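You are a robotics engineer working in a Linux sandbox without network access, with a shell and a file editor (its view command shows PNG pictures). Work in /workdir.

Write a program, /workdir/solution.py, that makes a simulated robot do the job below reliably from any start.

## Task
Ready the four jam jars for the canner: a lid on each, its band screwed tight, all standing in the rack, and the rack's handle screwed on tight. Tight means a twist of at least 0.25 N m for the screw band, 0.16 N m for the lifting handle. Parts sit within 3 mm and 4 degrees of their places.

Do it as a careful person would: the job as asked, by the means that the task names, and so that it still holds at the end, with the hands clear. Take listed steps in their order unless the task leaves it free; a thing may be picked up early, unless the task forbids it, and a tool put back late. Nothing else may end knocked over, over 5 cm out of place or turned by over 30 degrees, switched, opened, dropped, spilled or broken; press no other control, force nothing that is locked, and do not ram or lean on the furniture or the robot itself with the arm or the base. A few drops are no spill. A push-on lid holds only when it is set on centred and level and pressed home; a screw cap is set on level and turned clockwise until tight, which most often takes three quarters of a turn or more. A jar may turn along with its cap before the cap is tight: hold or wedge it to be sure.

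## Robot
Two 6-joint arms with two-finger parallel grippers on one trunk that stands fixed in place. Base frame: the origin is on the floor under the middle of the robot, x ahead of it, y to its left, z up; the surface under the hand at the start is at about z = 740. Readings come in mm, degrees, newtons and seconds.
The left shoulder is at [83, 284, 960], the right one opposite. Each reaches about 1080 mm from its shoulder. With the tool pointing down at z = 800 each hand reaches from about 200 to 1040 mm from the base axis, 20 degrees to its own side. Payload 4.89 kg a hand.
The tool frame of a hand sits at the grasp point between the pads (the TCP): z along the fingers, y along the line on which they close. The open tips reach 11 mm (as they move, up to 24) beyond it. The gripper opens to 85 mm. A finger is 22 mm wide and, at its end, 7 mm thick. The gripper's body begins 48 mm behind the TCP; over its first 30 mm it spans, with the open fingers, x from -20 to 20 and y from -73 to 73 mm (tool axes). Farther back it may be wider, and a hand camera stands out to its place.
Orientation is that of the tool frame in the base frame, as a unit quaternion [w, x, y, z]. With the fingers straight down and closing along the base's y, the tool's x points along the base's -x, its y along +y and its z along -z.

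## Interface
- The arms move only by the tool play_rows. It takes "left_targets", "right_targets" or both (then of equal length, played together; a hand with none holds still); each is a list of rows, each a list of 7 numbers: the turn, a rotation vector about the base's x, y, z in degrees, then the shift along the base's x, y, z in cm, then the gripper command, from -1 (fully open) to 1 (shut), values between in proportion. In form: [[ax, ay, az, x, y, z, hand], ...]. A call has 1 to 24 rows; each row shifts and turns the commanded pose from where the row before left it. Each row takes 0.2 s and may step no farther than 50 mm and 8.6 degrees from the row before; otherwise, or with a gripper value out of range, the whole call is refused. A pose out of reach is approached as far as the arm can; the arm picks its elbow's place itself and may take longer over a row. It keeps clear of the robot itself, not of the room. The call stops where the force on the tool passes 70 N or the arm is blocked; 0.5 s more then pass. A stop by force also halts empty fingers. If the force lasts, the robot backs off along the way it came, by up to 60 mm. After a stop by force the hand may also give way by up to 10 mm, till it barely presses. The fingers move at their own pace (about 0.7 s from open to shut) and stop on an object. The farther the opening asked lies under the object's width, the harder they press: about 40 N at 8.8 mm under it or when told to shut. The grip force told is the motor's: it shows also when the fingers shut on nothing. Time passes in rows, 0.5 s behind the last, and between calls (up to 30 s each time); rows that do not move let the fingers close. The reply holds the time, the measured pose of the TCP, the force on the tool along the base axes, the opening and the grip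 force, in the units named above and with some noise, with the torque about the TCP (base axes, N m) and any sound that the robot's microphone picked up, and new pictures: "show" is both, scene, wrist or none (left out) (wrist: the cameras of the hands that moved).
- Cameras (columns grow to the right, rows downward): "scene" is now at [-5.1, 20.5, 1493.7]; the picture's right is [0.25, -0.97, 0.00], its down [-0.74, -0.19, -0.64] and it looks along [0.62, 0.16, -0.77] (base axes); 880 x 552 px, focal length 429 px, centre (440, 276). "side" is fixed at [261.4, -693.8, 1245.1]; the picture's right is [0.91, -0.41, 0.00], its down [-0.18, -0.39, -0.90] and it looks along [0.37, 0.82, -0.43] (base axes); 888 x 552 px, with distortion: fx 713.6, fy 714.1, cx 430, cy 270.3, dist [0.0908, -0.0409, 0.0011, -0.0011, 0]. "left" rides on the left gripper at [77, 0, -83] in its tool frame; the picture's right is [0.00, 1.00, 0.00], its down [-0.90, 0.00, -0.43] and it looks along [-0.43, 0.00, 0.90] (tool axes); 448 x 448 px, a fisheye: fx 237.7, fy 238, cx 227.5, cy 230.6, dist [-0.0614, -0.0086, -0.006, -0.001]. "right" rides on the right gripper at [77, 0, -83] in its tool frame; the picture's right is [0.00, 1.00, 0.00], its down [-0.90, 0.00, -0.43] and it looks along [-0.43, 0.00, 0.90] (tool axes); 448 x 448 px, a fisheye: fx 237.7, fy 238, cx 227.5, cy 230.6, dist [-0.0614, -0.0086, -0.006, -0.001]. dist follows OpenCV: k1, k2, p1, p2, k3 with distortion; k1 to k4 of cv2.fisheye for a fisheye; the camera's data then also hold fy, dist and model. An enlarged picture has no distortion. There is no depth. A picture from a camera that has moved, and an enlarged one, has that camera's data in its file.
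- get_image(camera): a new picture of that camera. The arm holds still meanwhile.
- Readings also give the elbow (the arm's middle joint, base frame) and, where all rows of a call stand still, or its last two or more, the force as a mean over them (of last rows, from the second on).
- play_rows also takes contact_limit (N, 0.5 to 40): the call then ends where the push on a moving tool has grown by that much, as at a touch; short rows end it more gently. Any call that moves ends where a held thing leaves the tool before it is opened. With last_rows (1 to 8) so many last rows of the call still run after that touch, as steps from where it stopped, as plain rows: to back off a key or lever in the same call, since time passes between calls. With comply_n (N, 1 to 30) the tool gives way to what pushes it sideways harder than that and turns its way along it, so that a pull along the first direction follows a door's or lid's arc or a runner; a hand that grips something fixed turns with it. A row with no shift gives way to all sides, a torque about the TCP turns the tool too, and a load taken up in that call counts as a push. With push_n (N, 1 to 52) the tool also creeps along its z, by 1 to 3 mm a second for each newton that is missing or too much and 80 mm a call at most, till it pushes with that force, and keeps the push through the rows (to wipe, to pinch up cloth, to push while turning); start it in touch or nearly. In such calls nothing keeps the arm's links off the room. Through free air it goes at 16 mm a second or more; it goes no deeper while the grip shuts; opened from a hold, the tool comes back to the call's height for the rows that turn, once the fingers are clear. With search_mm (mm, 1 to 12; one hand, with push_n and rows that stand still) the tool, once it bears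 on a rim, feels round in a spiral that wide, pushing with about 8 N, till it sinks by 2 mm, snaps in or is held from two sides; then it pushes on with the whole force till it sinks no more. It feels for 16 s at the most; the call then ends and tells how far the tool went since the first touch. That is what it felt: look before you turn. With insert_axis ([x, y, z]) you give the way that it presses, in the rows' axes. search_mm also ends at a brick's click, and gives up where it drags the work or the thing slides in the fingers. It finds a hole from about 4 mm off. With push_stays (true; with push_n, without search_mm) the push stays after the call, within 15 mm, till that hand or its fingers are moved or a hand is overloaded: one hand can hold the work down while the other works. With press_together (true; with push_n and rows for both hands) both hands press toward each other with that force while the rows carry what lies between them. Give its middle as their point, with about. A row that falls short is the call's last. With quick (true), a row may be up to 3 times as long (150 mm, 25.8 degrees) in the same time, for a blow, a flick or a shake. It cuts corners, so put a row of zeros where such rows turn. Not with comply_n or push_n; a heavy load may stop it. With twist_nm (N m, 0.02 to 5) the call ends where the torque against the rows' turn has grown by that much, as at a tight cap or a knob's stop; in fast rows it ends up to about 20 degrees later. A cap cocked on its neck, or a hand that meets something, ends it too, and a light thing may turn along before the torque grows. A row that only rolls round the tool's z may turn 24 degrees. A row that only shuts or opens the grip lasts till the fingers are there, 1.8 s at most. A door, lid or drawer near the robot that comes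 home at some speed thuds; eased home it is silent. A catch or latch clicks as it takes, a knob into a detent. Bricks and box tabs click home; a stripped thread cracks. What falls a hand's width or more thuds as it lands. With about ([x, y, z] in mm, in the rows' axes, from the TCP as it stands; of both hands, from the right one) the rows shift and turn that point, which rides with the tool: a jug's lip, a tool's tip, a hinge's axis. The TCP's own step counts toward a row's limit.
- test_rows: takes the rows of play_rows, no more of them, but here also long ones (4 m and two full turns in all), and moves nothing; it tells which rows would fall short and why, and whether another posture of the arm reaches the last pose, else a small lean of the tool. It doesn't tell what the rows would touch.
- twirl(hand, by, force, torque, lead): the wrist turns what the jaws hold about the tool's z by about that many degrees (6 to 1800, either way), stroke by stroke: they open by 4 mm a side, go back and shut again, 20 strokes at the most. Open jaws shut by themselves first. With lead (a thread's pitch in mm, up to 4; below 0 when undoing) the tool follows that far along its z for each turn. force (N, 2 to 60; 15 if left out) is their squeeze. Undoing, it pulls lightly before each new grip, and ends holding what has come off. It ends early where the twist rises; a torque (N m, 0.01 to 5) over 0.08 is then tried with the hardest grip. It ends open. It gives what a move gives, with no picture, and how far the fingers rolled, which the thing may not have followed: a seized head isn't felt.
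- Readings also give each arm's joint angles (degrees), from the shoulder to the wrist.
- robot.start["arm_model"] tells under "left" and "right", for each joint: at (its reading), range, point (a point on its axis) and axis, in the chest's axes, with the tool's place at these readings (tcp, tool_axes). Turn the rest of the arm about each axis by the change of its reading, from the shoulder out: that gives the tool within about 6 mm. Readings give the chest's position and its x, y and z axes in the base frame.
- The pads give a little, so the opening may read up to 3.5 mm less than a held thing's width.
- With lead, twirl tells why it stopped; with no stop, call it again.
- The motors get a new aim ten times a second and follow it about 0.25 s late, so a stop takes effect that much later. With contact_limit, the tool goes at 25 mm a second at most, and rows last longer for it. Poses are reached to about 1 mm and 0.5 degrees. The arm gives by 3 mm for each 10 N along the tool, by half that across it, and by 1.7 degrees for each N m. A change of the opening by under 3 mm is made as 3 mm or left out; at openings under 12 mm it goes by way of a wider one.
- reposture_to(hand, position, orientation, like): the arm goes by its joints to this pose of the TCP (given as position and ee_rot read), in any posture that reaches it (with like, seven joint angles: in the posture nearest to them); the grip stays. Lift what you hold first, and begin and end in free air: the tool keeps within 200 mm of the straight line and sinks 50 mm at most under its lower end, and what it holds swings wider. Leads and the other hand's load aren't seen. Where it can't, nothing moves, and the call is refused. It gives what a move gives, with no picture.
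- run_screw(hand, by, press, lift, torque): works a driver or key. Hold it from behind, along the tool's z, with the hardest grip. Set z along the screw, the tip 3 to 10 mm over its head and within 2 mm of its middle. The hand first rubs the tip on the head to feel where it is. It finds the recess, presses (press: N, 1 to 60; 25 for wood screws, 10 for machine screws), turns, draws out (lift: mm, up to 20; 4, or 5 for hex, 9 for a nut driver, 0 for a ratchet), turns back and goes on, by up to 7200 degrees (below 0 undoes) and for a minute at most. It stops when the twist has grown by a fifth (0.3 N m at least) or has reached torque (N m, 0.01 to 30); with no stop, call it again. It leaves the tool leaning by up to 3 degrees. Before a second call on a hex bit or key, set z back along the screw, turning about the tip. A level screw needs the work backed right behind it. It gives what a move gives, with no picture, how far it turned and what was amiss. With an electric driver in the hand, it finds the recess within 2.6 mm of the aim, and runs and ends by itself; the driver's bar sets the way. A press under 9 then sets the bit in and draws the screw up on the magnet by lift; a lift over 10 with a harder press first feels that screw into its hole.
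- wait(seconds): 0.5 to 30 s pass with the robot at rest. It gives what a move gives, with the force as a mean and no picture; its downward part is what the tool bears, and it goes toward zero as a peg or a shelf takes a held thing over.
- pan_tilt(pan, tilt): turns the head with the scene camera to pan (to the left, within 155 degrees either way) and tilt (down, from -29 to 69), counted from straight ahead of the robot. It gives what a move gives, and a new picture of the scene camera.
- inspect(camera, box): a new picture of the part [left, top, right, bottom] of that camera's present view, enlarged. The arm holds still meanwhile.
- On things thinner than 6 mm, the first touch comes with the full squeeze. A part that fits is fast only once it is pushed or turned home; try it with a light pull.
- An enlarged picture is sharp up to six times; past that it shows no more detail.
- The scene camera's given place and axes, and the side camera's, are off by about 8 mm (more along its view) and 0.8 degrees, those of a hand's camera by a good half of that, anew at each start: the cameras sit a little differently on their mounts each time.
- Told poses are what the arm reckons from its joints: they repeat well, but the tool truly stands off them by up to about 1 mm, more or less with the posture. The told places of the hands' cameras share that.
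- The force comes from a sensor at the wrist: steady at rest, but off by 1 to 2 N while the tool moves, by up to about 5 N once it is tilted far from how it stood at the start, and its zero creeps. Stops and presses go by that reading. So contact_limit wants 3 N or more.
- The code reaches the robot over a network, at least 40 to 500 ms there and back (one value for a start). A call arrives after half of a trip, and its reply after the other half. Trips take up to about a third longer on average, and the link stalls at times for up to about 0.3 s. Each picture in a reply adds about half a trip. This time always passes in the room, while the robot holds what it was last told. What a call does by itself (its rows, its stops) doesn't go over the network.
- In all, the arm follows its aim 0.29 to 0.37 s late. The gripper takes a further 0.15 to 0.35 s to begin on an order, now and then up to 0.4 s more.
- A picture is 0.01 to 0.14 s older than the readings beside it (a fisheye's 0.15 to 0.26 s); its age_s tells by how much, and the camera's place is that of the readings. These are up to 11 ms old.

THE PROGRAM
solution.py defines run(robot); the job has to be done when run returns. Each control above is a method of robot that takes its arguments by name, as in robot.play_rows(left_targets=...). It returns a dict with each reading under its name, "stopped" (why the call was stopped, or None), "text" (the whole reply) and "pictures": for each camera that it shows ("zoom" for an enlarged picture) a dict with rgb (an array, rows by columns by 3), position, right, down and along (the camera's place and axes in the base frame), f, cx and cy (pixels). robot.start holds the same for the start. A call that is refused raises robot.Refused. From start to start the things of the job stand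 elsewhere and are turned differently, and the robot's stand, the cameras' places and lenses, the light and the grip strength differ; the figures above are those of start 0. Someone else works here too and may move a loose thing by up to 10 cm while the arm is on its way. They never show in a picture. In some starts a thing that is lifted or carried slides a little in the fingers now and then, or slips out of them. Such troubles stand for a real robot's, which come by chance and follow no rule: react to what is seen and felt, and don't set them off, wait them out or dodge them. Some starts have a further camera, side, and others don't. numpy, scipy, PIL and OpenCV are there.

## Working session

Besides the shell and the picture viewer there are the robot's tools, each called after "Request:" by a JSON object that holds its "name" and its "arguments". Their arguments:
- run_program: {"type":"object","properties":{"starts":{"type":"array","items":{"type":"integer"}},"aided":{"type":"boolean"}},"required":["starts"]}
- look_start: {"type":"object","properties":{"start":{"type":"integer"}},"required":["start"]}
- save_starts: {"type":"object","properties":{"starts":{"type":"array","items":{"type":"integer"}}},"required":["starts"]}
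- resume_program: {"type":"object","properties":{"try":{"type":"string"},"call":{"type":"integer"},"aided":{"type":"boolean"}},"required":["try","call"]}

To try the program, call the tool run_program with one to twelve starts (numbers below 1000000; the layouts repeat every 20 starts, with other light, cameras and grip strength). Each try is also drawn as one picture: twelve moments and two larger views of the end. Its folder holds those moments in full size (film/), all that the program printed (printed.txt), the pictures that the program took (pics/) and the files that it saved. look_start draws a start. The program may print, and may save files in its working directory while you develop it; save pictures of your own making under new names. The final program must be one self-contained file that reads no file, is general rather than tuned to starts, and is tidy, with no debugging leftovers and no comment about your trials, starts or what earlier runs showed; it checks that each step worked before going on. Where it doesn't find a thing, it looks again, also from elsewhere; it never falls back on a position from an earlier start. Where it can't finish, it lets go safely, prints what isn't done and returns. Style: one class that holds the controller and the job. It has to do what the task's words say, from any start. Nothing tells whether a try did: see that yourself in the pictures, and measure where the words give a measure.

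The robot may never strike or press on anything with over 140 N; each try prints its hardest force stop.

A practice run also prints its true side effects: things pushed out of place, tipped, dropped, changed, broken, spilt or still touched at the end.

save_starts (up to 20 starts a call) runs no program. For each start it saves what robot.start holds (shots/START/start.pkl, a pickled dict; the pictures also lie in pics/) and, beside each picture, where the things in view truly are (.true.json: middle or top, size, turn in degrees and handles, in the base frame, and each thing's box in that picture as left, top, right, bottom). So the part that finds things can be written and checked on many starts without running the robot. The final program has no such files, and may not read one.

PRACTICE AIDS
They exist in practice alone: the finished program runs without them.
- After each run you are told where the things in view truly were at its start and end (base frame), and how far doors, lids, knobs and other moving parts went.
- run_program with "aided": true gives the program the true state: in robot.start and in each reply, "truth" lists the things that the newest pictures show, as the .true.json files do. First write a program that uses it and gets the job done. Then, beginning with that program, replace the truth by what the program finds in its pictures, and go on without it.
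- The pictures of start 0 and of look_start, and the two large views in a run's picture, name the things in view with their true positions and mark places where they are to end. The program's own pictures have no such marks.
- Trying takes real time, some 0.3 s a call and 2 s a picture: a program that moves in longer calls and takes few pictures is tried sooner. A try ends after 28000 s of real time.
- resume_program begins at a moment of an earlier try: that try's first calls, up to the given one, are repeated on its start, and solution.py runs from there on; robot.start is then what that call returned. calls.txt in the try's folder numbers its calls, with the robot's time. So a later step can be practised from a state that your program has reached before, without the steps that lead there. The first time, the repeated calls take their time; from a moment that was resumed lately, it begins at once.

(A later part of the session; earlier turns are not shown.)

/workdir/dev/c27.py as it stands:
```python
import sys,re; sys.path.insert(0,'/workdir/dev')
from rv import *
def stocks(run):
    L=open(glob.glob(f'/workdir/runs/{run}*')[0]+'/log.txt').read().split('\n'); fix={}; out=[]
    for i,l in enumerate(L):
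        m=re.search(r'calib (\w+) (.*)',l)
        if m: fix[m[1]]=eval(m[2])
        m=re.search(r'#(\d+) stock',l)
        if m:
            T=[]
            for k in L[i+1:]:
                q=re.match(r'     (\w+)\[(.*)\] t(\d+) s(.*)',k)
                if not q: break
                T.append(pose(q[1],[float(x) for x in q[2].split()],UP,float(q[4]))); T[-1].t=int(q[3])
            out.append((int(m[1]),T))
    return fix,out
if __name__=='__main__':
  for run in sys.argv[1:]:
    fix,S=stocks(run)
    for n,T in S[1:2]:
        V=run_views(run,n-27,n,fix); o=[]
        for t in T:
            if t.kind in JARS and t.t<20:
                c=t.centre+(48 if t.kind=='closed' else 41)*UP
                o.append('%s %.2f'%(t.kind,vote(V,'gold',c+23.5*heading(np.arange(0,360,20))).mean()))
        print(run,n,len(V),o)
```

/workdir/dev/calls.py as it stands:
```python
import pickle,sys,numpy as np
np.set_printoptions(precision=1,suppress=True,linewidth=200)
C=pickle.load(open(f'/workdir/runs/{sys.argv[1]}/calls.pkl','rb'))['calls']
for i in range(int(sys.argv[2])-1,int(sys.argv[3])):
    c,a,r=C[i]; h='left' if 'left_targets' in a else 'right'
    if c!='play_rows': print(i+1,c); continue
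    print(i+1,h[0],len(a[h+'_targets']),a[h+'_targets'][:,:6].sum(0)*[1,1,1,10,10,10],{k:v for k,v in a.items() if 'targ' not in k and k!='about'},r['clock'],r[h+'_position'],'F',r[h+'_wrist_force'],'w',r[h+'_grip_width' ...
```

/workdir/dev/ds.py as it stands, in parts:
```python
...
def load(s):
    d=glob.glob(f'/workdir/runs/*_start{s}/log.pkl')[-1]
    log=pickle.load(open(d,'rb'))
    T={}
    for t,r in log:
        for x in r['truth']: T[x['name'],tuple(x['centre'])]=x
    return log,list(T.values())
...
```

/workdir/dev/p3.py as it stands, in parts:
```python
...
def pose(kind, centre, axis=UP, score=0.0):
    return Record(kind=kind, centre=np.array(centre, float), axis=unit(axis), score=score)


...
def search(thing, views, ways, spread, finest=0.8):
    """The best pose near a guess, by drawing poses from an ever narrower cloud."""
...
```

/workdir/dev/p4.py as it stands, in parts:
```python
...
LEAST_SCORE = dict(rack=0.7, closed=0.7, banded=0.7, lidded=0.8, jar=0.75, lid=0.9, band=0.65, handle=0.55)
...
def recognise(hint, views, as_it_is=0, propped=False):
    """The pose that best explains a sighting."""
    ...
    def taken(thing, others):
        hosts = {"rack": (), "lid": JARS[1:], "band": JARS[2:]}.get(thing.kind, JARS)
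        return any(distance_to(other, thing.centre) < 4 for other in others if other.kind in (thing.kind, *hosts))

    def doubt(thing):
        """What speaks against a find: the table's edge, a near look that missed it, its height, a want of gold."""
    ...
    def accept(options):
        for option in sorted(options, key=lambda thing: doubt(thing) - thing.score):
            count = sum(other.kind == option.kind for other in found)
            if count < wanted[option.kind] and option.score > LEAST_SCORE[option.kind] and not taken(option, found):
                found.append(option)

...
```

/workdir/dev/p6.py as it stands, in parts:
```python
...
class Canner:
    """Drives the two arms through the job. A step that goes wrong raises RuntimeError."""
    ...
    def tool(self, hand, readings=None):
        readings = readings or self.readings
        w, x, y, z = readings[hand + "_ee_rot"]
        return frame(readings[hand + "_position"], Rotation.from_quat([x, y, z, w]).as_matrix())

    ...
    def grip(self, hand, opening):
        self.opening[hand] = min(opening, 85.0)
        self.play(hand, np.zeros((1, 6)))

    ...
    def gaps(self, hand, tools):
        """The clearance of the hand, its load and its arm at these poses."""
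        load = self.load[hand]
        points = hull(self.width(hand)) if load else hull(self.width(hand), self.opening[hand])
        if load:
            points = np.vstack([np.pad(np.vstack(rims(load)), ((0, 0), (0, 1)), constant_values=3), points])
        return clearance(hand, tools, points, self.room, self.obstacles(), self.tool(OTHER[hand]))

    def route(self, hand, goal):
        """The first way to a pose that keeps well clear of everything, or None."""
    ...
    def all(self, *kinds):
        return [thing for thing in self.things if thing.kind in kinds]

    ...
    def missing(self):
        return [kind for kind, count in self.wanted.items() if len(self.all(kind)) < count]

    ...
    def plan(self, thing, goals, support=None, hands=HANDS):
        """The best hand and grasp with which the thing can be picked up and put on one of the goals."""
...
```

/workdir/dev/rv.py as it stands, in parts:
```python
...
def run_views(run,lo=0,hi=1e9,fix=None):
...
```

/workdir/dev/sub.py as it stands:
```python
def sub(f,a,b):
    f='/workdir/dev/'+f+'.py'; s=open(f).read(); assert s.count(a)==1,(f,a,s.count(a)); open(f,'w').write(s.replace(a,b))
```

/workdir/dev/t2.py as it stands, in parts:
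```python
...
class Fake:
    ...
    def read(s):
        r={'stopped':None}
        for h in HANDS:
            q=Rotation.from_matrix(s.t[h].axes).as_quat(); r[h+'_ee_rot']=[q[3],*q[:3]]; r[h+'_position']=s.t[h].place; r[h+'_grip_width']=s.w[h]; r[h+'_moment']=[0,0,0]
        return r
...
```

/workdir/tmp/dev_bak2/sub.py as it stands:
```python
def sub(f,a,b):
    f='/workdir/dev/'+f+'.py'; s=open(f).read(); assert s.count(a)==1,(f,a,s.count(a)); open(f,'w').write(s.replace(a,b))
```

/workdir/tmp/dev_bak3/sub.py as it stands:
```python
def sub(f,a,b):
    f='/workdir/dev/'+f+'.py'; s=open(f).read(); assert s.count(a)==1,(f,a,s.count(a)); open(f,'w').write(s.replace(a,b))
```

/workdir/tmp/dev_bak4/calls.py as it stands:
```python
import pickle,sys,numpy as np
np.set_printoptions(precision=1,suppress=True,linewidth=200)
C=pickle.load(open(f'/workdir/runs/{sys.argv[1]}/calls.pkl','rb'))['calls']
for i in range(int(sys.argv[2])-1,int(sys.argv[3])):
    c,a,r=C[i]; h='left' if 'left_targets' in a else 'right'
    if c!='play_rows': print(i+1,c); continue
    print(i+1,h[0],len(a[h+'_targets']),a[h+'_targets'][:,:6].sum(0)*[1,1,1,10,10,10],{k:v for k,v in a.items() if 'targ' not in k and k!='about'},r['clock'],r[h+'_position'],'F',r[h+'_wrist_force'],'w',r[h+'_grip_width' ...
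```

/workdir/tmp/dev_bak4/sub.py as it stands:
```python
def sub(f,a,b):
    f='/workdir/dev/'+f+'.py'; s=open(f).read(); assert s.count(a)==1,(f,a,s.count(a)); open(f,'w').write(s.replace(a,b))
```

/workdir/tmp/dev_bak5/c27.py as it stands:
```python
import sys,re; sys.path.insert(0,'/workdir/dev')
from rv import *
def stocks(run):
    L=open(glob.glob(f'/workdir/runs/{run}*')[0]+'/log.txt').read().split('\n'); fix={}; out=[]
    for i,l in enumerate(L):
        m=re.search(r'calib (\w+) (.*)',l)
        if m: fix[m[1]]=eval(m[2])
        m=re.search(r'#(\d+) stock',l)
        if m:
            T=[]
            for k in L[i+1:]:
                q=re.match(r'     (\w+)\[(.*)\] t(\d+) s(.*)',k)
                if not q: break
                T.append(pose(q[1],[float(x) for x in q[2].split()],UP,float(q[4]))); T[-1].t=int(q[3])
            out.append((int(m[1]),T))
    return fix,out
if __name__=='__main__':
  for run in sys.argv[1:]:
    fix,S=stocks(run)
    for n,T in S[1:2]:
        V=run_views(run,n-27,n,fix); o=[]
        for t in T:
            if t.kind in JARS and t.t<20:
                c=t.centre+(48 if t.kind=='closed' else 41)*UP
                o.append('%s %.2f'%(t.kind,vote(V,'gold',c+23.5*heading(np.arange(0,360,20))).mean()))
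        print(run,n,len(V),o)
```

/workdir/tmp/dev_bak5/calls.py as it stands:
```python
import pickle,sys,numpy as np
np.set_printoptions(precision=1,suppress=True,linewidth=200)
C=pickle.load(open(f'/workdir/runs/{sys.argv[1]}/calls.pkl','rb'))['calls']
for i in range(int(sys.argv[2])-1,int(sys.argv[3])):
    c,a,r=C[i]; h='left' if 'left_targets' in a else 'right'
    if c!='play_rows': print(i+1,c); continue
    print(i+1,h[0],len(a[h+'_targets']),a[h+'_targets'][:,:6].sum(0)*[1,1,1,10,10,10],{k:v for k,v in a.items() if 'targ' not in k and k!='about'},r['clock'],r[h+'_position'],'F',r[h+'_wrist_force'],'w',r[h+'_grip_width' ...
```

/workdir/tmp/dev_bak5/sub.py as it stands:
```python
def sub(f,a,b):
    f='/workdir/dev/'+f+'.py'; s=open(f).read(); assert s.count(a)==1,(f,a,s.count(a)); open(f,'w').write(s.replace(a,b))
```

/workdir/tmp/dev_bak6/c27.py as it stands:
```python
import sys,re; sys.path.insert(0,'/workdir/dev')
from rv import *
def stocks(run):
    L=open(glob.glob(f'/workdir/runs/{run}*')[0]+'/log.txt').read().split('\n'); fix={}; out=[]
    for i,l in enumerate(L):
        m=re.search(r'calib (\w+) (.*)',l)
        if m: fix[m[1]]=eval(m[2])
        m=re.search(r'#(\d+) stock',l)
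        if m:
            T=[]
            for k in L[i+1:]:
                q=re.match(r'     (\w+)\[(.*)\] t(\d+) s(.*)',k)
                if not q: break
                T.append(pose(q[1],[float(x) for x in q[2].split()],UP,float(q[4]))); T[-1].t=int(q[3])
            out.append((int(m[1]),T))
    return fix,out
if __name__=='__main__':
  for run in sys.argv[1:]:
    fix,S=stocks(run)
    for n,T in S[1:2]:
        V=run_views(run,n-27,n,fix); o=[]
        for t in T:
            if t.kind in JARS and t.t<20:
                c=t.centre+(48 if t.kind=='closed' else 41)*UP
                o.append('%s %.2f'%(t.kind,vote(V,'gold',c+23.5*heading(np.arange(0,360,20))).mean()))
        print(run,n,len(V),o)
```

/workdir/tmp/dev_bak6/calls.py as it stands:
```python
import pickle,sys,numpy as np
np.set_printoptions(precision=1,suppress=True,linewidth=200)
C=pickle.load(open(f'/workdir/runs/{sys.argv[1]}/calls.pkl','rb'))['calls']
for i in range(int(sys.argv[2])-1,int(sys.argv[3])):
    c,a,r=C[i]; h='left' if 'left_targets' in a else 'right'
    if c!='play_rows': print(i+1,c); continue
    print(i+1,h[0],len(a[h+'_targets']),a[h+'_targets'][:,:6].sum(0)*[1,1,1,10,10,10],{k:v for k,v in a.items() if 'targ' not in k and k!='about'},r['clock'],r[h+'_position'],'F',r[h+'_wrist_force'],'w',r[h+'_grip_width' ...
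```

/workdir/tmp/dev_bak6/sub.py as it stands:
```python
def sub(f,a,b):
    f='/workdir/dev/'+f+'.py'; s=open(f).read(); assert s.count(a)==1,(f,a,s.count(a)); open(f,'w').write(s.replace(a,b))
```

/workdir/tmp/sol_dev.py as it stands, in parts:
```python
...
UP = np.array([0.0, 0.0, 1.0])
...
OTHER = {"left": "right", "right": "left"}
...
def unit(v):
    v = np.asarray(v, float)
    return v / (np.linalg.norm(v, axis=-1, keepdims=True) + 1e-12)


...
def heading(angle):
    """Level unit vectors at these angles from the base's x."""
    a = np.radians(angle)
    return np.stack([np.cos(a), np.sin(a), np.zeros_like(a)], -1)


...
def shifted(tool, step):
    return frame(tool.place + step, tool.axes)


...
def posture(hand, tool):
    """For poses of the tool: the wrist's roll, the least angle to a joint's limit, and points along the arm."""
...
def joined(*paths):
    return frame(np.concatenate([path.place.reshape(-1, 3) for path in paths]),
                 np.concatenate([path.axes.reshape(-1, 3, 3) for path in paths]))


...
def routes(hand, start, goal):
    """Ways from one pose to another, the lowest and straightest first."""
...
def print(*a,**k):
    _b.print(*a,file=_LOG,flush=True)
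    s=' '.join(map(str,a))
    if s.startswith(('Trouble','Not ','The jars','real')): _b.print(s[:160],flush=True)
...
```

View /workdir/tmp/a.png

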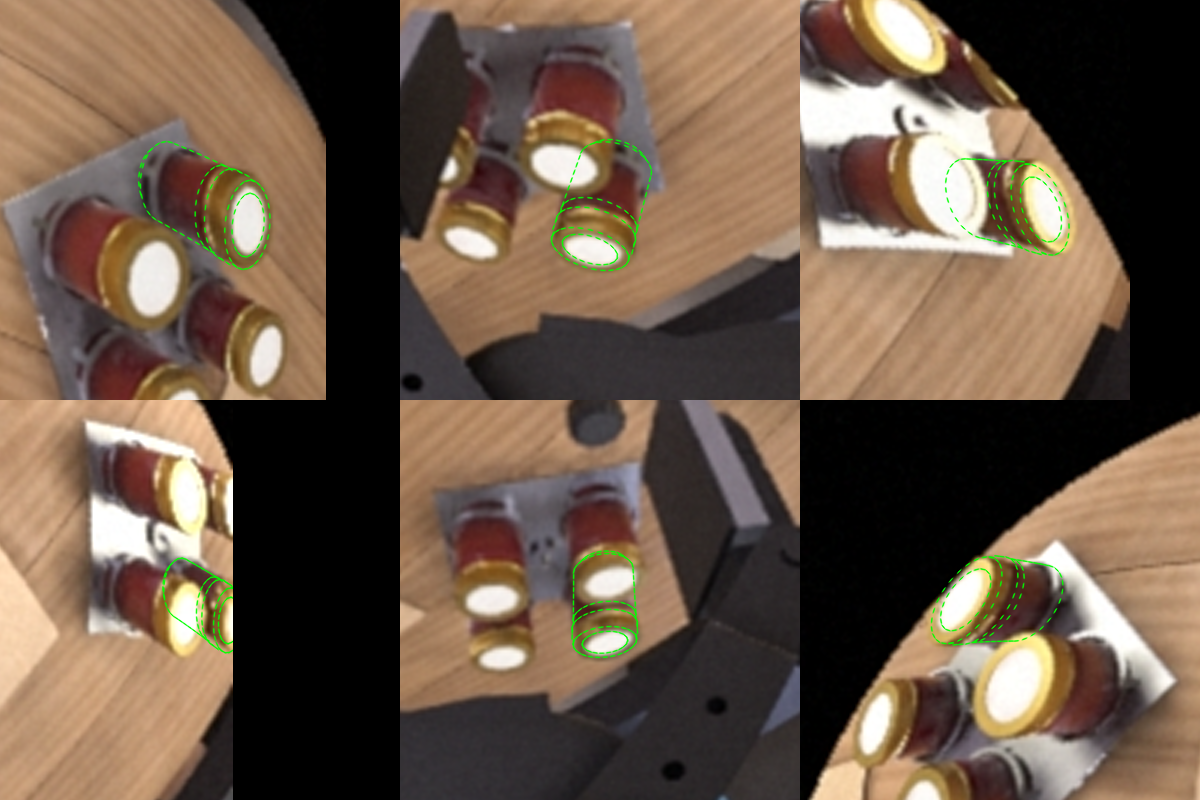

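```bash
cd /workdir; cat > /tmp/e.py <<'E'
import sys; sys.path.insert(0,'dev')
from sub import sub
sub('p3','axis=unit(axis), score=score)','axis=unit(axis), score=score, confirmed=False)')
sub('p4','''        for option in sorted(options, key=lambda thing: doubt(thing) - thing.score):
            count = sum(other.kind == option.kind for other in found)
            if count < wanted[option.kind] and option.score > LEAST_SCORE[option.kind] and not taken(option, found):
                found.append(option)

    again = [recognise(thing, views, as_it_is=3) for thing in known]
    accept(now for now, then in zip(again, known) if np.linalg.norm(now.centre - then.centre) < 12
           and now.score - doubt(now) > LEAST_SCORE[now.kind] + 0.3)
''','''        for option in sorted(options, key=lambda thing: doubt(thing) - thing.score - 0.2 * thing.confirmed):
            lead = option.score - LEAST_SCORE[option.kind]
            count = sum(other.kind == option.kind for other in found)
            if count < wanted[option.kind] and lead + 0.2 * option.confirmed > 0 and not taken(option, found):
                option.weak = lead - doubt(option) < 0.15
                found.append(option)

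    again = [recognise(thing, views, as_it_is=3) for thing in known]
    for now, then in zip(again, known):
        now.stayed = np.linalg.norm(now.centre - then.centre) < 12
        now.confirmed = now.stayed and then.confirmed
    accept(now for now in again if now.stayed and now.score - doubt(now) > LEAST_SCORE[now.kind] + 0.3)
''')
sub('p6','''            if not self.missing():
                break
        for whole''','''            if not self.missing() and not any(thing.weak for thing in self.things):
                break
        for whole''')
sub('p6','''        if found.score < least:
            self.room.disproved''','''        thing.confirmed = found.score >= least
        if not thing.confirmed:
            self.room.disproved''')
E
python3 /tmp/e.py; grep -n -E "Trouble|RAISED|DROPPED|STOP|SOUND" runs/028_start277/log.txt | cut -c1-220 | head -50; grep -h -A14 "#[0-9]* stock" runs/02[056]_*/log.txt | grep -E "^     [a-z]+\[" | sed -E 's/^ +([a-z]+)\[.* s([0-9.]+)$/\1 \2/' | python3 -c "
import sys,collections,numpy as np
D=collections.defaultdict(list)
for l in sys.stdin:
    k,s=l.split(); D[k].append(float(s))
for k,v in D.items(): print(k,len(v),np.percentile(v,[0,2,5,25,50]).round(2))"
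```

```text
78: 419 #232 DROPPED lid at [ 466.8 -147.4  835.3]
79: 419 #232 RAISED RuntimeError [('step', 1686), ('put_on', 1566), ('bring', 1475), ('_f', 1851), ('_drop', 1862)] ['lid[ 467.7 -147.3  766. ] t0 s1.23', 'lid[ 467.6 -147.3  766. ] t0 s1.22', 'lid[ 467.6 -147.3  766. ] 
80:Trouble: test drop of the lid
106: 527 #294 DROPPED band at [ 451.7 -216.1  858.1]
107: 527 #294 RAISED RuntimeError [('step', 1684), ('put_on', 1566), ('bring', 1480), ('hover', 1131), ('travel', 1118), ('_fo', 1867), ('_drop', 1862)] ['band[ 546.  -379.5  757.5] t0 s1.58', 'band[ 546.  -379.4  757.5]
108:Trouble: test drop of the band
122: 581 #323 RAISED RuntimeError [('step', 1684), ('put_on', 1566), ('bring', 1475), ('_f', 1848), ('fetch', 1359), ('view_point', 1337), ('hover', 1131), ('travel', 1116)] ['band[ 546.  -379.5  757.5] t0 s1.58', 'band[
123:Trouble: the right hand has no free way
176: 835 #466 DROPPED lid at [ 558.  -145.6  835. ]
177: 835 #466 RAISED RuntimeError [('step', 1686), ('put_on', 1566), ('bring', 1475), ('_f', 1851), ('_drop', 1862)] ['lid[ 557.9 -146.   766. ] t0 s1.28', 'lid[ 557.9 -146.   766. ] t0 s1.24', 'lid[ 557.9 -146.   766. ]
178:Trouble: test drop of the lid
202: 946 #530 DROPPED band at [324.3  25.4 878.7]
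203: 946 #530 RAISED RuntimeError [('step', 1684), ('put_on', 1566), ('bring', 1480), ('hover', 1131), ('travel', 1118), ('_fo', 1867), ('_drop', 1862)] ['band[450.6 402.4 757.1] t14 s1.64', 'band[450.4 402.4 757.1] t14 
204:Trouble: test drop of the band
217:1010 #565 RAISED RuntimeError [('step', 1684), ('put_on', 1566), ('bring', 1475), ('_f', 1848), ('fetch', 1367), ('take', 1341), ('close_on', 1319)] ['band[358.4  83.  748.5] t0 s1.58', 'band[358.1  82.9 748.5] t0 s1
218:Trouble: the left hand met something on its way in
264:1199 #680    SOUND heard: thud
265:1201 #681 DROPPED closed at [757.5  35.5 990.4]
266:1201 #681 RAISED RuntimeError [('step', 1680), ('to_rack', 1615), ('bring', 1480), ('hover', 1131), ('travel', 1118), ('_fo', 1867), ('_drop', 1862)] ['closed[309.8  -1.4 781. ] t0 s1.70']
267:Trouble: test drop of the closed
277:Trouble: can't multiply sequence by non-int of type 'numpy.bool'
287:Trouble: can't multiply sequence by non-int of type 'numpy.bool'
297:Trouble: can't multiply sequence by non-int of type 'numpy.bool'
307:Trouble: can't multiply sequence by non-int of type 'numpy.bool'
317:Trouble: can't multiply sequence by non-int of type 'numpy.bool'
330:1578 #879 DROPPED jar at [504.5 193.  838.9]
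331:1578 #879 RAISED RuntimeError [('step', 1688), ('to_station', 1558), ('put_down', 1410), ('lower', 1390), ('travel', 1118), ('_fo', 1867), ('_drop', 1862)] ['jar[752.7 443.9 790. ] t0 s1.30', 'jar[752.8 444.1 790. ] 
332:Trouble: test drop of the jar
342:Trouble: can't multiply sequence by non-int of type 'numpy.bool'
352:Trouble: can't multiply sequence by non-int of type 'numpy.bool'
362:Trouble: can't multiply sequence by non-int of type 'numpy.bool'
372:Trouble: can't multiply sequence by non-int of type 'numpy.bool'
382:Trouble: can't multiply sequence by non-int of type 'numpy.bool'
392:Trouble: can't multiply sequence by non-int of type 'numpy.bool'
402:Trouble: can't multiply sequence by non-int of type 'numpy.bool'
412:Trouble: can't multiply sequence by non-int of type 'numpy.bool'
422:Trouble: can't multiply sequence by non-int of type 'numpy.bool'
432:Trouble: can't multiply sequence by non-int of type 'numpy.bool'
442:Trouble: can't multiply sequence by non-int of type 'numpy.bool'
rack 50 [0.93 0.94 0.94 1.   1.44]
jar 135 [1.06 1.08 1.13 1.37 1.43]
lid 135 [1.28 1.32 1.36 1.46 1.49]
band 139 [1.12 1.25 1.27 1.4  1.56]
handle 50 [0.61 0.68 0.82 0.97 1.04]
closed 60 [1.21 1.21 1.22 1.26 1.4 ]
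lidded 4 [1.36 1.37 1.39 1.49 1.53]
banded 1 [1.38 1.38 1.38 1.38 1.38]
```

```bash
cd /workdir; sed -n '107,136p;203,236p' runs/028_start277/log.txt | cut -c1-200; python3 dev/calls.py 028_start277 318 324;  python3 dev/calls.py 028_start277 556 566
```

```text
 527 #294 RAISED RuntimeError [('step', 1684), ('put_on', 1566), ('bring', 1480), ('hover', 1131), ('travel', 1118), ('_fo', 1867), ('_drop', 1862)] ['band[ 546.  -379.5  757.5] t0 s1.58', 'band[ 546.
Trouble: test drop of the band
 570 #322 stock missing [] 
     closed[624.7  21.4 789.2] t3 s1.88
     jar[754.3 443.9 789.1] t2 s1.60
     lid[ 558.1 -145.8  765.5] t2 s1.57
     lidded[314.9  -1.3 779.7] t1 s1.54
     lid[ 467.5 -146.3  764.5] t5 s1.54
     band[450.4 402.8 757.3] t15 s1.51
     band[ 651.2 -144.6  757.5] t4 s1.50
     jar[497.6 571.4 788.9] t5 s1.46
     rack[653.3  77.4 740. ] t0 s1.31
     handle[ 631.1 -377.2  808.2] t1 s0.93
     band[ 489.3 -279.3  758.7] t4 s1.50
 570 #322 PUT_ON band
 581 #323 RAISED RuntimeError [('step', 1684), ('put_on', 1566), ('bring', 1475), ('_f', 1848), ('fetch', 1359), ('view_point', 1337), ('hover', 1131), ('travel', 1116)] ['band[ 546.  -379.5  757.5] t
Trouble: the right hand has no free way
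 621 #349 stock missing [] 
     closed[624.8  21.3 789. ] t3 s1.89
     jar[754.2 443.9 788.9] t1 s1.61
     lid[ 558.  -145.5  765.2] t3 s1.56
     lidded[314.9  -1.3 780.3] t1 s1.53
     lid[ 467.5 -146.2  765. ] t5 s1.53
     band[ 651.  -144.6  758. ] t2 s1.51
     band[450.5 402.8 757.2] t15 s1.50
     jar[497.4 571.2 789. ] t4 s1.50
     band[ 489.5 -279.2  759. ] t4 s1.46
     rack[653.5  76.5 740. ] t0 s1.33
     handle[ 631.1 -377.2  807.4] t1 s0.93
 621 #349 PUT_ON band
 946 #530 RAISED RuntimeError [('step', 1684), ('put_on', 1566), ('bring', 1480), ('hover', 1131), ('travel', 1118), ('_fo', 1867), ('_drop', 1862)] ['band[450.6 402.4 757.1] t14 s1.64', 'band[450.4 4
Trouble: test drop of the band
 989 #558 stock missing [] 
     closed[625.   21.2 789.1] t3 s1.88
     jar[754.4 443.8 788.6] t1 s1.61
     closed[682.1 132.4 789.9] t1 s1.54
     lid[ 467.1 -146.3  763.4] t5 s1.53
     lidded[313.7  -1.2 779.3] t1 s1.52
     band[ 489.4 -279.5  759. ] t5 s1.47
     rack[653.9  77.2 740. ] t0 s1.16
     handle[ 630.9 -377.5  807.6] t1 s0.92
     band[360.   83.5 750.2] t4 s1.43
 989 #558 PUT_ON band
1005 #563   look l band[358.2  82.9 748.5] t0 s1.58 d [-1.9 -0.5 -1.7] n3  ERR[ 0.2 -1.1 -0.5]/t0
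1010 #565 RAISED RuntimeError [('step', 1684), ('put_on', 1566), ('bring', 1475), ('_f', 1848), ('fetch', 1367), ('take', 1341), ('close_on', 1319)] ['band[358.4  83.  748.5] t0 s1.58', 'band[358.1  8
Trouble: the left hand met something on its way in
1053 #593 stock missing [] 
     closed[625.1  21.2 789. ] t3 s1.91
     jar[754.1 443.7 789. ] t1 s1.60
     lid[ 467.7 -146.4  765.2] t5 s1.53
     closed[682.2 133.4 789.6] t2 s1.53
     lidded[313.7  -1.3 779.3] t0 s1.52
     band[ 489.7 -279.4  759. ] t4 s1.48
     rack[653.8  77.3 740. ] t0 s1.17
     handle[ 631.1 -377.4  807.8] t1 s0.90
     band[412.3 109.9 750.1] t5 s1.41
1053 #593 PUT_ON band
1069 #598   look l band[410.4 109.3 748.5] t0 s1.56 d [-1.8 -0.6 -1.6] n3  ERR[ 0.4 -0.7 -0.5]/t0
1079 #605   grip l w 56.7 tilt 0 off [-0.8  0.2 -0.6] F [-0.9, 1.1, -0.3]
1079 #606   ref [ 1.1 -0.4 -2.5] 0.1deg s1.18  TRUE[ 0.8 -0.  -0.5]/t0
1084 #609   look l lidded[311.8  -1.2 781. ] t0 s1.36 d [-1.9  0.1  1.7] n1  ERR[-0.2 -0.2 -0. ]/t0
1084 #610   load l band slide [ 0.4  0.  -0. ] 0.0deg s1.18/1.14  ['1.14']  TRUE[ 0.5  0.9 -0.7]/t1
1090 #614   lower l band -0.5 F [-0.5, 1.1, -0.7] touch
1094 #618   look l band[310.9  -1.2 826. ] t0 s1.61 d [-0.9 -0.   0. ] n1  ERR[-0.1 -0.2  0. ]/t0
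318 get_image
319 r 8 [  0.3  -0.  115.    0.    0.    0. ] {} 567.3 [759.8, -129.8, 1080.3] F [-0.5, -0.8, 0.1] w 83.1 0.1 
320 get_image
321 r 8 [  0.7   0.1 115.    0.    0.    0. ] {} 569.6 [760.0, -130.0, 1080.1] F [-0.7, 0.3, -0.1] w 83.1 0.2 
322 get_image
323 r 5 [  0.    0.    0.  -31.2 -18.    0. ] {} 581.0 [729.6, -147.9, 1079.6] F [0.5, -0.1, -0.3] w 83.1 0.0 
324 r 18 [  -0.1   -0.3 -127.2 -339.6 -252.1  -69.6] {} 585.7 [389.6, -400.6, 1010.1] F [-0.2, 0.2, 0.0] w 83.1 0.1 
556 get_image
557 r 8 [ -0.2  -0.  115.    0.    0.    0. ] {} 988.9 [759.4, -130.3, 1080.2] F [-0.5, 0.0, -0.2] w 84.9 0.2 
558 get_image
559 r 18 [   0.1   -0.2 -127.7 -369.4 -269.7  -70.2] {} 1000.4 [389.7, -399.8, 1010.0] F [-0.1, 0.3, -0.6] w 84.9 0.1 
560 l 11 [  -1.8   -3.1  -62.4  -32.8 -310.8 -155.4] {} 1003.3 [357.2, 89.2, 853.8] F [-0.1, 1.2, -0.6] w 82.8 0.1 
561 inspect
562 l 4 [ 0.   0.   0.  44.4 23.   0.1] {} 1005.2 [402.1, 112.4, 853.7] F [-0.2, 0.9, -0.3] w 82.8 0.1 
563 inspect
564 l 5 [  3.5   1.5 -12.4 -43.9 -29.5 -66.3] {} 1008.4 [357.9, 83.1, 787.6] F [-0.1, 0.4, -0.4] w 70.8 0.0 
565 l 5 [  0.1   0.2   0.    0.3  -0.2 -24.2] {'contact_limit': 6} 1009.9 [358.4, 83.3, 774.1] F [-0.5, 0.2, 0.0] w 71.1 0.1 stopped in row 5 (left hand): the force on the tool changed by as much as was asked; the commanded pose now lies on the row's line, as far along as th
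566 l 1 [0. 0. 0. 0. 0. 0.] {} 1011.2 [358.4, 83.3, 774.0] F [-0.7, 0.5, -1.0] w 83.1 0.0 
```

```bash
cd /workdir; cat dev/t2.py | head -60; cat > dev/c42.py <<'E'
import sys; sys.path.insert(0,'/workdir/dev')
from c27 import *
exec(open('/workdir/dev/p6.py').read())
run='028_start277'; n=322
D=pickle.load(open(f'/workdir/runs/{run}/calls.pkl','rb')); fix,S=stocks(run); rd={}
for c in D['calls'][:n]: rd.update(c[2])
c=Canner(Record(start=rd)); c.room=D['room']; c.room.failed=[]
c.things=[t for t in dict(S)[n]]
for t in c.things:
    if t.kind=='rack': t.axis=heading(63)
jar=c.all('lidded')[0]
plans=[c.plan(t,[pose('band',jar.centre+45*UP)],jar) for t in c.all('band')]
p=max(filter(None,plans),key=lambda p:p.worth); h=p.hand; print(h,p.thing.centre,p.tool.place,p.lean)
goal=shifted(p.tool,-(p.grip.back+65)*p.tool.axes[:,2]); print(c.tool(h).place,c.tool(OTHER[h]).place,posture(h,goal).roll,posture(h,c.tool(h)).roll,c.gaps(h,joined(goal)),c.gaps(h,joined(c.tool(h))))
for path in routes(h,c.tool(h),goal):
    arm=posture(h,path); print(len(path.place),arm.margin.min().round(),np.abs(np.diff(arm.roll)).max().round(),c.gaps(h,path).round().astype(int))
E
python3 dev/c42.py 2>&1 | cut -c1-200 | head -30
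```

```text
# offline planning check on true layouts, with a kinematic fake robot
exec(open('/workdir/dev/lib.py').read())
exec(compile(open('/workdir/dev/p6.py').read(),'p6.py','exec'))
W=pickle.load(open('/workdir/tmp/world.pkl','rb')); RES=pickle.load(open('/workdir/tmp/res.pkl','rb'))
class Fake:
    Refused=KeyboardInterrupt
    def __init__(s):
        s.t={'left':frame([600,374,1083],DOWN),'right':frame([537,-160,1088],DOWN)}; s.w=dict.fromkeys(HANDS,85.); s.clock=0; s.start=s.read(); s.m=0
    def read(s):
        r={'stopped':None}
        for h in HANDS:
            q=Rotation.from_matrix(s.t[h].axes).as_quat(); r[h+'_ee_rot']=[q[3],*q[:3]]; r[h+'_position']=s.t[h].place; r[h+'_grip_width']=s.w[h]; r[h+'_moment']=[0,0,0]
        return r
    def play_rows(s,**k):
        h='left' if 'left_targets' in k else 'right'; rows=np.array(k[h+'_targets'])
        for r in rows:
            assert np.linalg.norm(r[3:6])<=5 and (np.linalg.norm(r[:3])<=8.6 or not r[3:6].any())
            s.t[h]=frame(s.t[h].place+10*r[3:6],turn(r[:3])@s.t[h].axes)
            if posture(h,s.t[h]).margin<-4: print('   LIMIT',h,s.t[h].place,posture(h,s.t[h]).margin)
            s.clock+=max(.2,np.linalg.norm(r[3:6])*10/25*('contact_limit' in k))
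        s.clock+=.8
        if not s.c.load[h]: s.w[h]=(1-rows[-1,6])*42.5
        return s.read()
class C(Canner):
    def look(s,h,t): pass
    def look_at_load(s,h): pass
    def fit_load(s,h,*a): return s.load[h]
    def zoom(s,*a): pass
    def shut(s,h,g): s.opening[h]=g.shut; s.robot.w[h]=g.width; s.readings.update(s.robot.read())
    def screw(s,h,p,g,st,sw): print('sweep',sw,end=' '); s.back_out(h,g)
    def lower(s,h,goal,tool,a,p):
        r=Canner.lower(s,h,goal,tool,a,0); return 0
    def close_on(s,h,g,t):
        print('[%s w%d tilt%d]'%(h[0],g.width,angle_between(t.axes[:,2],-UP)),end=' '); Canner.close_on(s,h,g,t)
    def set_aside(s,t): print('ASIDE',t[0].kind,end=' '); return Canner.set_aside(s,t)
for st in [int(a) for a in sys.argv[1:]] or STARTS:
    log,T=load(st); room=map_room(survey_views(log,FIX[st])); f=Fake(); c=C(f); f.c=c; c.room=room; t0=time.time()
    th=[]
    for x in sorted(RES[st],key=lambda x:-x.score):
        if not any(o.kind==x.kind and level_distance(o.centre,x.centre)<30 for o in th):
            t=min((t for t in T if KIND.get(t['name'])==x.kind),key=lambda t:level_distance(x.centre,t['centre']))
            if x.kind!='rack':
                x.centre=np.array(t['centre'])
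                if t['tilt']<2: x.axis=UP
            th.append(x)
    for t in T:
        if t['name']=='jar lid' and not any(o.kind=='lid' and level_distance(o.centre,t['centre'])<30 for o in th): th.append(pose('lid',t['centre']))
    if os.environ.get('FLIP'):
        for k,dy in (('lid',-120),('band',150)):
            x=[o for o in th if o.kind==k][0]; sp=free_spots(room,th)[0]; x.axis=-UP; x.centre=sp+[30,dy,lowest(k,-UP)]
    c.things=th; c.posts=[pose('post',l.centre) for l in c.all('lid')]
    print('START',st,len(th))
    try:
        n=0
        while c.step() and n<40: n+=1; print('|',end=' ')
        c.clear_hands()
    except RuntimeError as e:
        import traceback; print('FAIL',e,[ (x.name,x.lineno) for x in traceback.extract_tb(e.__traceback__)])
    print('\n  ',c.undone(),'station',c.station,'sim %.0f cpu %.0f'%(f.clock,time.time()-t0))
    if os.environ.get('DBG'):
right [ 489.3 -279.3  758.7] [ 489.3  -279.3   773.57] 0.0
[ 760.  -130.  1080.1] [ 390.8  399.8 1010.2] -119.10803554679516 -114.79605683456819 [84.25] [174.73]
11 22.0 1.0 [175 186 195 202 208 157 143 136 127 105  84]
45 -10.0 352.0 [175 178 180 183 185 188 190 192 -50 196 198 199 201 202 204 205 206 207 209 210 176 166 157 148 140 132 124 117 111 106 101  98  95  92  90  88  86  85  87  89  94  98  93  88  84]
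13 22.0 1.0 [175 187 197 205 211 160 150 147 135 121 109  97  84]
48 -10.0 352.0 [175 178 180 183 185 188 190 192 -50 196 198 200 201 203 204 206 207 208 209 211 212 213 168 160 153 145 139 133 127 122 118 115 112 109 106 104 102 102 103 106 109 114 119 125 121 109 
16 22.0 1.0 [175 187 198 206 212 217 166 162 150 145 140 135 123 110  97  84]
51 -10.0 352.0 [175 178 180 183 185 188 190 192 -50 196 198 200 202 203 205 206 208 209 210 211 213 214 215 215 216 217 218 219 219 142 138 136 133 131 128 126 125 124 125 126 128 131 135 139 145 140 
  97  84]
20 22.0 1.0 [175 187 198 206 213 218 221 223 224 172 164 157 150 144 139 135 122 109  97  84]
55 -10.0 352.0 [175 178 180 183 185 188 190 192 -50 197 199 201 202 204 206 207 209 210 211 212 214 215 216 217 217 218 219 220 220 221 222 222 222 223 223 223 224 224 224 224 224 224 224 224 172 164 
 139 135 122 109  97  84]
23 22.0 1.0 [175 189 201 210 216 221 223 224 222 222 223 223 223 168 159 152 146 140 136 124 111  97  84]
59 -10.0 352.0 [175 178 180 183 185 188 190 193 -50 197 199 201 203 205 206 208 209 211 212 213 214 216 217 217 218 219 220 221 221 222 222 223 223 223 224 224 224 224 224 224 224 223 223 223 222 222 
 168 159 152 146 140 136 124 111  97  84]
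12 22.0 1.0 [175 175 186 195 202 208 157 143 136 127 105  84]
46 -10.0 352.0 [175 175 178 181 183 186 188 190 192 -50 196 197 199 201 202 204 205 206 207 208 209 176 166 157 148 140 132 125 117 111 106 101  98  95  93  90  88  86  86  87  89  94  98  93  88  84]
14 22.0 1.0 [175 175 188 197 205 211 160 150 147 135 121 109  97  84]
49 -10.0 352.0 [175 175 178 181 183 186 188 190 192 -50 196 198 200 201 203 204 206 207 208 209 210 211 212 169 160 153 145 139 133 127 122 118 115 112 109 106 104 102 102 103 106 109 114 119 125 121 
17 22.0 1.0 [175 175 188 198 206 212 217 166 162 150 145 140 135 123 110  97  84]
52 -10.0 352.0 [175 175 178 181 183 186 188 190 192 -50 196 198 200 202 203 205 206 208 209 210 211 212 213 214 215 216 217 218 219 219 142 139 136 134 131 128 126 125 124 125 126 128 131 135 139 145 
 110  97  84]
21 22.0 1.0 [175 175 188 198 206 213 218 221 223 224 172 164 157 150 144 139 135 122 109  97  84]
56 -10.0 352.0 [175 175 178 181 183 186 188 190 192 -50 197 199 200 202 204 205 207 208 210 211 212 213 215 216 216 217 218 219 220 220 221 222 222 222 223 223 223 224 224 224 224 224 224 224 224 172 
 144 139 135 122 109  97  84]
24 22.0 1.0 [175 175 189 201 210 216 221 223 224 222 222 223 223 223 168 159 152 146 140 136 124 111  97  84]
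60 -10.0 352.0 [175 175 178 181 183 186 188 190 193 -50 197 199 201 203 204 206 208 209 211 212 213 214 215 216 217 218 219 220 221 221 222 222 223 223 223 224 224 224 224 224 224 224 223 223 223 222 
 223 168 159 152 146 140 136 124 111  97  84]
19 18.0 2.0 [175 183 190 197 204 210 214 217 129 120 100  89  87  83  83  83  83  83  84]
53 -6.0 352.0 [175 183 190 197 199 201 202 204 205 206 -50 -50 210 211 212 213 214 215 215 216 217 217 152 145 137 129 122 115 108 101  95  89  83  78  74  70  66  64  62  62  63  64  62  62  64  68  
```

```bash
cd /workdir; sed -n '136,140p' runs/028_start277/log.txt | cut -c1-200; python3 dev/calls.py 028_start277 349 356; cat >> dev/c42.py <<'E'
print('XXXX')
c.posts=[pose('post',[*xy,766]) for xy in ((469.4,-237.4),(467.6,-147.3),(557.9,-146.1),(559,-237))]
c.room.failed=[]
for t in c.all('band'):
    p=c.plan(t,[pose('band',jar.centre+45*UP)],jar); h=p.hand; print('XXXX',h,p.thing.centre,p.tool.place,p.lean,p.worth)
    goal=shifted(p.tool,-(p.grip.back+65)*p.tool.axes[:,2]); print('XXXX',posture(h,goal).roll,posture(h,goal).margin,c.gaps(h,joined(goal)), c.route(h,goal) is None)
    if c.route(h,goal) is None:
        for path in list(routes(h,c.tool(h),goal))[:6]:
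            arm=posture(h,path); print('XXXX',len(path.place),arm.margin.min().round(),np.abs(np.diff(arm.roll)).max().round(),c.gaps(h,path).round().astype(int).tolist())
E
python3 dev/c42.py 2>&1 | grep XXXX | cut -c1-300
```

```text
 621 #349 PUT_ON band
 634 #353   look r band[ 650.4 -144.1  757.5] t0 s1.54 d [-0.7  0.5 -0.5] n3  ERR[ 0.4  0.9 -0.5]/t0
 645 #360   grip r w 56.7 tilt 0 off [-0.5  0.1  0.2] F [-0.3, -0.1, -0.3]
 645 #361   ref [ 0.1 -0.3 -1.2] 0.2deg s1.16  TRUE[ 0.1  0.8 -0.5]/t0
 650 #364   look r lidded[313.6  -1.2 781. ] t0 s1.40 d [-1.4  0.   0.7] n1  ERR[ 0.6  0.8 -0. ]/t0
349 get_image
350 r 9 [  -1.7   -1.3   24.6 -113.5  -12.7 -218. ] {} 632.5 [646.7, -141.6, 862.8] F [-0.6, -0.6, 0.0] w 83.1 0.0 
351 inspect
352 r 4 [  0.    0.    0.  -23.2 -44.3   0.1] {} 634.4 [623.9, -186.3, 862.2] F [-0.4, 0.4, -0.2] w 83.1 0.1 
353 inspect
354 r 5 [  1.3   2.   -2.3  26.5  42.2 -65.8] {} 637.8 [649.8, -143.9, 796.6] F [-0.1, 0.1, 0.2] w 71.1 0.1 
355 r 1 [ 0.1 -0.  -0.2  0.6 -0.2 -0.2] {} 638.6 [650.9, -143.9, 796.7] F [-0.3, 0.3, 0.1] w 71.1 0.0 
356 r 1 [ 0.   0.   0.4 -0.5 -0.2 -0.3] {} 639.5 [650.9, -144.0, 796.7] F [-0.4, 0.2, 0.0] w 71.1 0.1 
XXXX
XXXX left [450.4 402.8 757.3] [448.16 402.8  771.98] -10.0 66.87360929530972
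XXXX -20.602434897284645 3.5138372047054816 [83.64] False
XXXX right [ 651.2 -144.6  757.5] [ 651.2  -144.6   772.37] 0.0 65.55621456107431
XXXX -121.87874916784405 48.12125083215595 [84.25] False
XXXX right [ 489.3 -279.3  758.7] [ 489.3  -279.3   773.57] 0.0 69.66524486873642
XXXX -119.10803554679516 22.348799481365404 [84.25] False
```

```bash
cd /workdir; cat > dev/c42.py <<'E'
import sys; sys.path.insert(0,'/workdir/dev')
from c27 import *
exec(open('/workdir/dev/p6.py').read())
run='028_start277'; n=322
D=pickle.load(open(f'/workdir/runs/{run}/calls.pkl','rb')); fix,S=stocks(run); rd={}
for c in D['calls'][:n]: rd.update(c[2])
c=Canner(Record(start=rd)); c.room=D['room']; F=c.room.failed; print([f.place for f in F[:6]])
V=run_views(run,n-27,n,fix)
c.things=[recognise(t,V,as_it_is=3) if t.kind!='rack' else recognise(pose('rack',t.centre,heading(63)),V) for t in dict(S)[n]]
c.posts=[pose('post',[*t.centre[:2],766]) for t in S[0][1] if t.kind=='lid']
jar=c.all('lidded')[0]
for c.room.failed in ([],F[:3],F[:4]):
  for t in c.all('band'):
    p=c.plan(t,[pose('band',jar.centre+45*UP)],jar); h=p.hand; print(h,p.thing.centre,p.tool.place,p.lean,p.worth)
    goal=shifted(p.tool,-(p.grip.back+65)*p.tool.axes[:,2]); print(posture(h,goal).roll,posture(h,goal).margin,c.gaps(h,joined(goal)), c.route(h,goal) is None)
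    if c.route(h,goal) is None:
        for path in list(routes(h,c.tool(h),goal))[:6]:
            arm=posture(h,path); print(len(path.place),arm.margin.min().round(),np.abs(np.diff(arm.roll)).max().round(),c.gaps(h,path).round().astype(int).tolist())
for f in F[:6]:
    goal=shifted(f,-89*f.axes[:,2]); h='right'; print(f.place,posture(h,goal).roll,posture(h,goal).margin,c.gaps(h,joined(goal)), c.route(h,goal) is None)
    if c.route(h,goal) is None:
        for path in list(routes(h,c.tool(h),goal))[:6]:
            arm=posture(h,path); print(len(path.place),arm.margin.min().round(),np.abs(np.diff(arm.roll)).max().round(),c.gaps(h,path).round().astype(int).tolist())
E
python3 dev/c42.py 2>&1 | cut -c1-300
```

```text
[array([ 468.75, -146.31,  784.59]), array([ 543.93, -379.26,  773.51]), array([442.51, 402.36, 769.73]), array([ 558.19, -146.43,  785.67]), array([448.02, 400.97, 771.79]), array([359.59,  84.28, 765.04])]
right [450.44 402.81 757.31] [442.54 402.02 769.76] 20.0 66.78475865284047
-123.58119438555191 42.560370079771104 [9.18] True
19 38.0 2.0 [175, 178, 180, 182, 183, 183, 182, 165, 124, 85, 49, 17, -9, -25, -31, -33, -18, -15, 9]
39 -9.0 351.0 [175, 176, 176, 176, 176, 175, 173, 171, 168, 166, 163, 160, 158, 156, 154, 153, 153, 122, 122, 126, 134, 146, 137, 121, 106, 93, 83, 76, 68, 60, 53, 41, -50, 20, 5, -4, -6, 1, 9]
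20 38.0 2.0 [175, 178, 180, 182, 183, 183, 182, 148, 105, 64, 27, -6, -30, -43, -42, -34, -28, -8, 0, 9]
41 -9.0 351.0 [175, 176, 176, 176, 176, 175, 173, 171, 168, 166, 163, 160, 158, 156, 154, 154, 154, 155, 156, 158, 145, 150, 137, 121, 105, 92, 80, 72, 66, 60, 47, 32, -50, 8, -3, -11, -10, -10, -8, 0, 9]
23 38.0 2.0 [175, 178, 180, 182, 183, 183, 183, 148, 106, 64, 25, -9, -37, -54, -60, -60, -46, -29, -21, -12, -6, 1, 9]
44 -9.0 351.0 [175, 176, 176, 176, 176, 175, 173, 171, 168, 166, 163, 160, 158, 156, 154, 154, 154, 155, 157, 159, 162, 150, 137, 121, 105, 92, 80, 71, 65, 55, 37, 18, -50, -4, -18, -31, -37, -34, -29, -21, -12, -6, 1, 9]
right [ 651.19 -144.57  757.38] [ 650.86 -143.53  772.21] 0.0 62.61375372609793
-92.15589975462987 56.52478969925127 [80.67] False
right [ 489.45 -279.36  758.98] [ 488.62 -279.78  773.82] 0.0 62.625897194414506
-72.51671553292456 18.8225921821884 [82.7] False
left [450.44 402.81 757.31] [448.3  401.   771.89] 10.0 64.3670922502099
-50.77194088333711 6.478271589731008 [83.64] False
right [ 651.19 -144.57  757.38] [ 650.86 -143.53  772.21] 0.0 62.61375372609793
-92.15589975462987 56.52478969925127 [80.67] False
right [ 489.45 -279.36  758.98] [ 488.62 -279.78  773.82] 0.0 62.625897194414506
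-72.51671553292456 18.8225921821884 [82.7] False
left [450.44 402.81 757.31] [448.3  401.   771.89] 10.0 64.3670922502099
-50.77194088333711 6.478271589731008 [83.64] False
right [ 651.19 -144.57  757.38] [ 650.86 -143.53  772.21] 0.0 62.61375372609793
-92.15589975462987 56.52478969925127 [80.67] False
right [ 489.45 -279.36  758.98] [ 488.62 -279.78  773.82] 0.0 62.625897194414506
-72.51671553292456 18.8225921821884 [82.7] False
[ 468.75 -146.31  784.59] -8.381173668121079 33.62875977776771 [94.61] False
[ 543.93 -379.26  773.51] -64.67751564076504 25.100947300073457 [36.36] False
[442.51 402.36 769.73] -120.19188696482644 41.28024288914518 [9.4] True
19 38.0 1.0 [175, 177, 180, 182, 182, 182, 181, 163, 122, 82, 46, 13, -13, -30, -35, -36, -20, -19, 9]
39 -8.0 351.0 [175, 176, 176, 176, 176, 174, 173, 171, 168, 165, 163, 160, 157, 155, 154, 153, 153, 123, 122, 127, 136, 148, 136, 119, 104, 92, 83, 76, 69, 60, 53, 37, -50, 15, 1, -6, -6, -1, 9]
20 38.0 1.0 [175, 178, 180, 182, 183, 183, 181, 146, 103, 61, 23, -10, -35, -48, -46, -35, -35, -12, 0, 9]
41 -8.0 351.0 [175, 176, 176, 176, 176, 174, 173, 171, 168, 166, 163, 160, 158, 156, 154, 154, 154, 155, 156, 159, 147, 149, 136, 119, 104, 91, 80, 72, 67, 60, 43, 27, -50, 5, -7, -14, -12, -16, -12, 0, 9]
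23 38.0 1.0 [175, 178, 180, 182, 183, 183, 182, 146, 103, 61, 22, -13, -42, -59, -63, -61, -46, -36, -27, -18, -8, 1, 9]
44 -8.0 351.0 [175, 176, 176, 176, 176, 174, 173, 171, 168, 166, 163, 160, 158, 156, 154, 154, 154, 155, 157, 160, 162, 149, 136, 119, 104, 91, 80, 72, 66, 51, 32, 13, -50, -6, -23, -35, -40, -35, -36, -27, -18, -8, 1, 9]
[ 558.19 -146.43  785.67] -28.33138817507301 40.87164833562099 [94.65] False
[448.02 400.97 771.79] 100.80566898020385 33.94275452366979 [-60.36] False
[359.59  84.28 765.04] 110.91324373721825 45.66685399569559 [37.79] False
```

```bash
cd /workdir; python3 - <<'E'
import glob,re
for f in sorted(glob.glob('runs/026_*/log.txt'))+sorted(glob.glob('runs/025_*/log.txt'))[:4]:
    seq=[]; out=[]
    for l in open(f):
        m=re.search(r'turn (-?\d+) roll (-?\d+) M (-?[\d.]+)',l)
        if m: seq.append(float(m[3]))
        elif seq and 'look' in l:
            out.append([x for x in seq if x>.2]); seq=[]
    print(f[5:17],[len(o) for o in out]); print('    ',' '.join('%d'%(100*x) for x in max(out,key=len))[:200],'|',' '.join('%d'%(100*x) for x in out[-1])[:100])
E
```

```text
026_start240 [99, 24, 21, 5, 24]
     24 30 36 41 42 42 44 36 36 36 31 26 25 31 23 27 21 22 28 40 41 38 42 42 44 36 34 32 34 39 42 44 47 45 36 39 33 37 38 37 28 30 28 30 25 28 44 48 51 43 45 53 40 51 47 21 23 21 28 22 22 27 38 37 46 45 45 | 21 21 22 26 25 24 25 26 23 26 26 28 28 27 27 28 30 22 22 22 22 25 28 33
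026_start241 [8, 8, 10, 5, 16]
     21 23 23 24 27 27 28 28 30 32 31 32 32 31 31 37 | 21 23 23 24 27 27 28 28 30 32 31 32 32 31 31 37
026_start243 [25, 25, 31, 31, 18]
     22 26 25 23 30 24 27 21 25 40 37 48 48 51 39 45 41 36 34 34 38 30 28 28 26 24 23 32 42 39 55 | 21 21 23 22 25 25 26 26 27 28 28 30 28 28 30 28 31 36
026_start245 [7, 22, 4, 6, 26]
     21 22 22 25 26 27 27 27 28 31 31 28 28 24 25 27 31 32 31 30 31 28 32 28 33 40 | 21 22 22 25 26 27 27 27 28 31 31 28 28 24 25 27 31 32 31 30 31 28 32 28 33 40
026_start246 [6, 5, 3, 4, 17]
     21 22 21 24 23 26 26 27 28 28 30 28 28 28 28 28 39 | 21 22 21 24 23 26 26 27 28 28 30 28 28 28 28 28 39
026_start250 [20, 6, 4]
     22 28 37 35 41 43 43 44 39 39 33 38 30 28 32 24 22 38 41 51 | 24 45 47 52
026_start252 [8, 7, 10, 12, 19]
     22 21 21 23 22 25 24 28 26 27 28 32 32 31 28 28 27 32 38 | 22 21 21 23 22 25 24 28 26 27 28 32 32 31 28 28 27 32 38
026_start258 [6, 6, 5, 5, 16]
     21 22 25 25 26 27 28 30 31 28 30 30 31 28 30 55 | 21 22 25 25 26 27 28 30 31 28 30 30 31 28 30 55
025_start213 [4, 2, 3, 1, 11]
     21 23 23 24 26 28 30 31 30 31 37 | 21 23 23 24 26 28 30 31 30 31 37
025_start214 [2, 12, 11, 28, 9]
     23 44 50 52 44 41 33 30 28 25 28 46 46 51 43 39 38 32 55 50 49 43 40 31 28 37 59 65 | 21 23 25 25 28 28 30 28 34
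025_start215 [2, 2, 1, 2, 7]
     24 28 28 30 32 32 48 | 24 28 28 30 32 32 48
025_start216 [2, 3, 7, 2, 7]
     31 43 44 42 33 23 65 | 22 23 27 28 27 28 39
```

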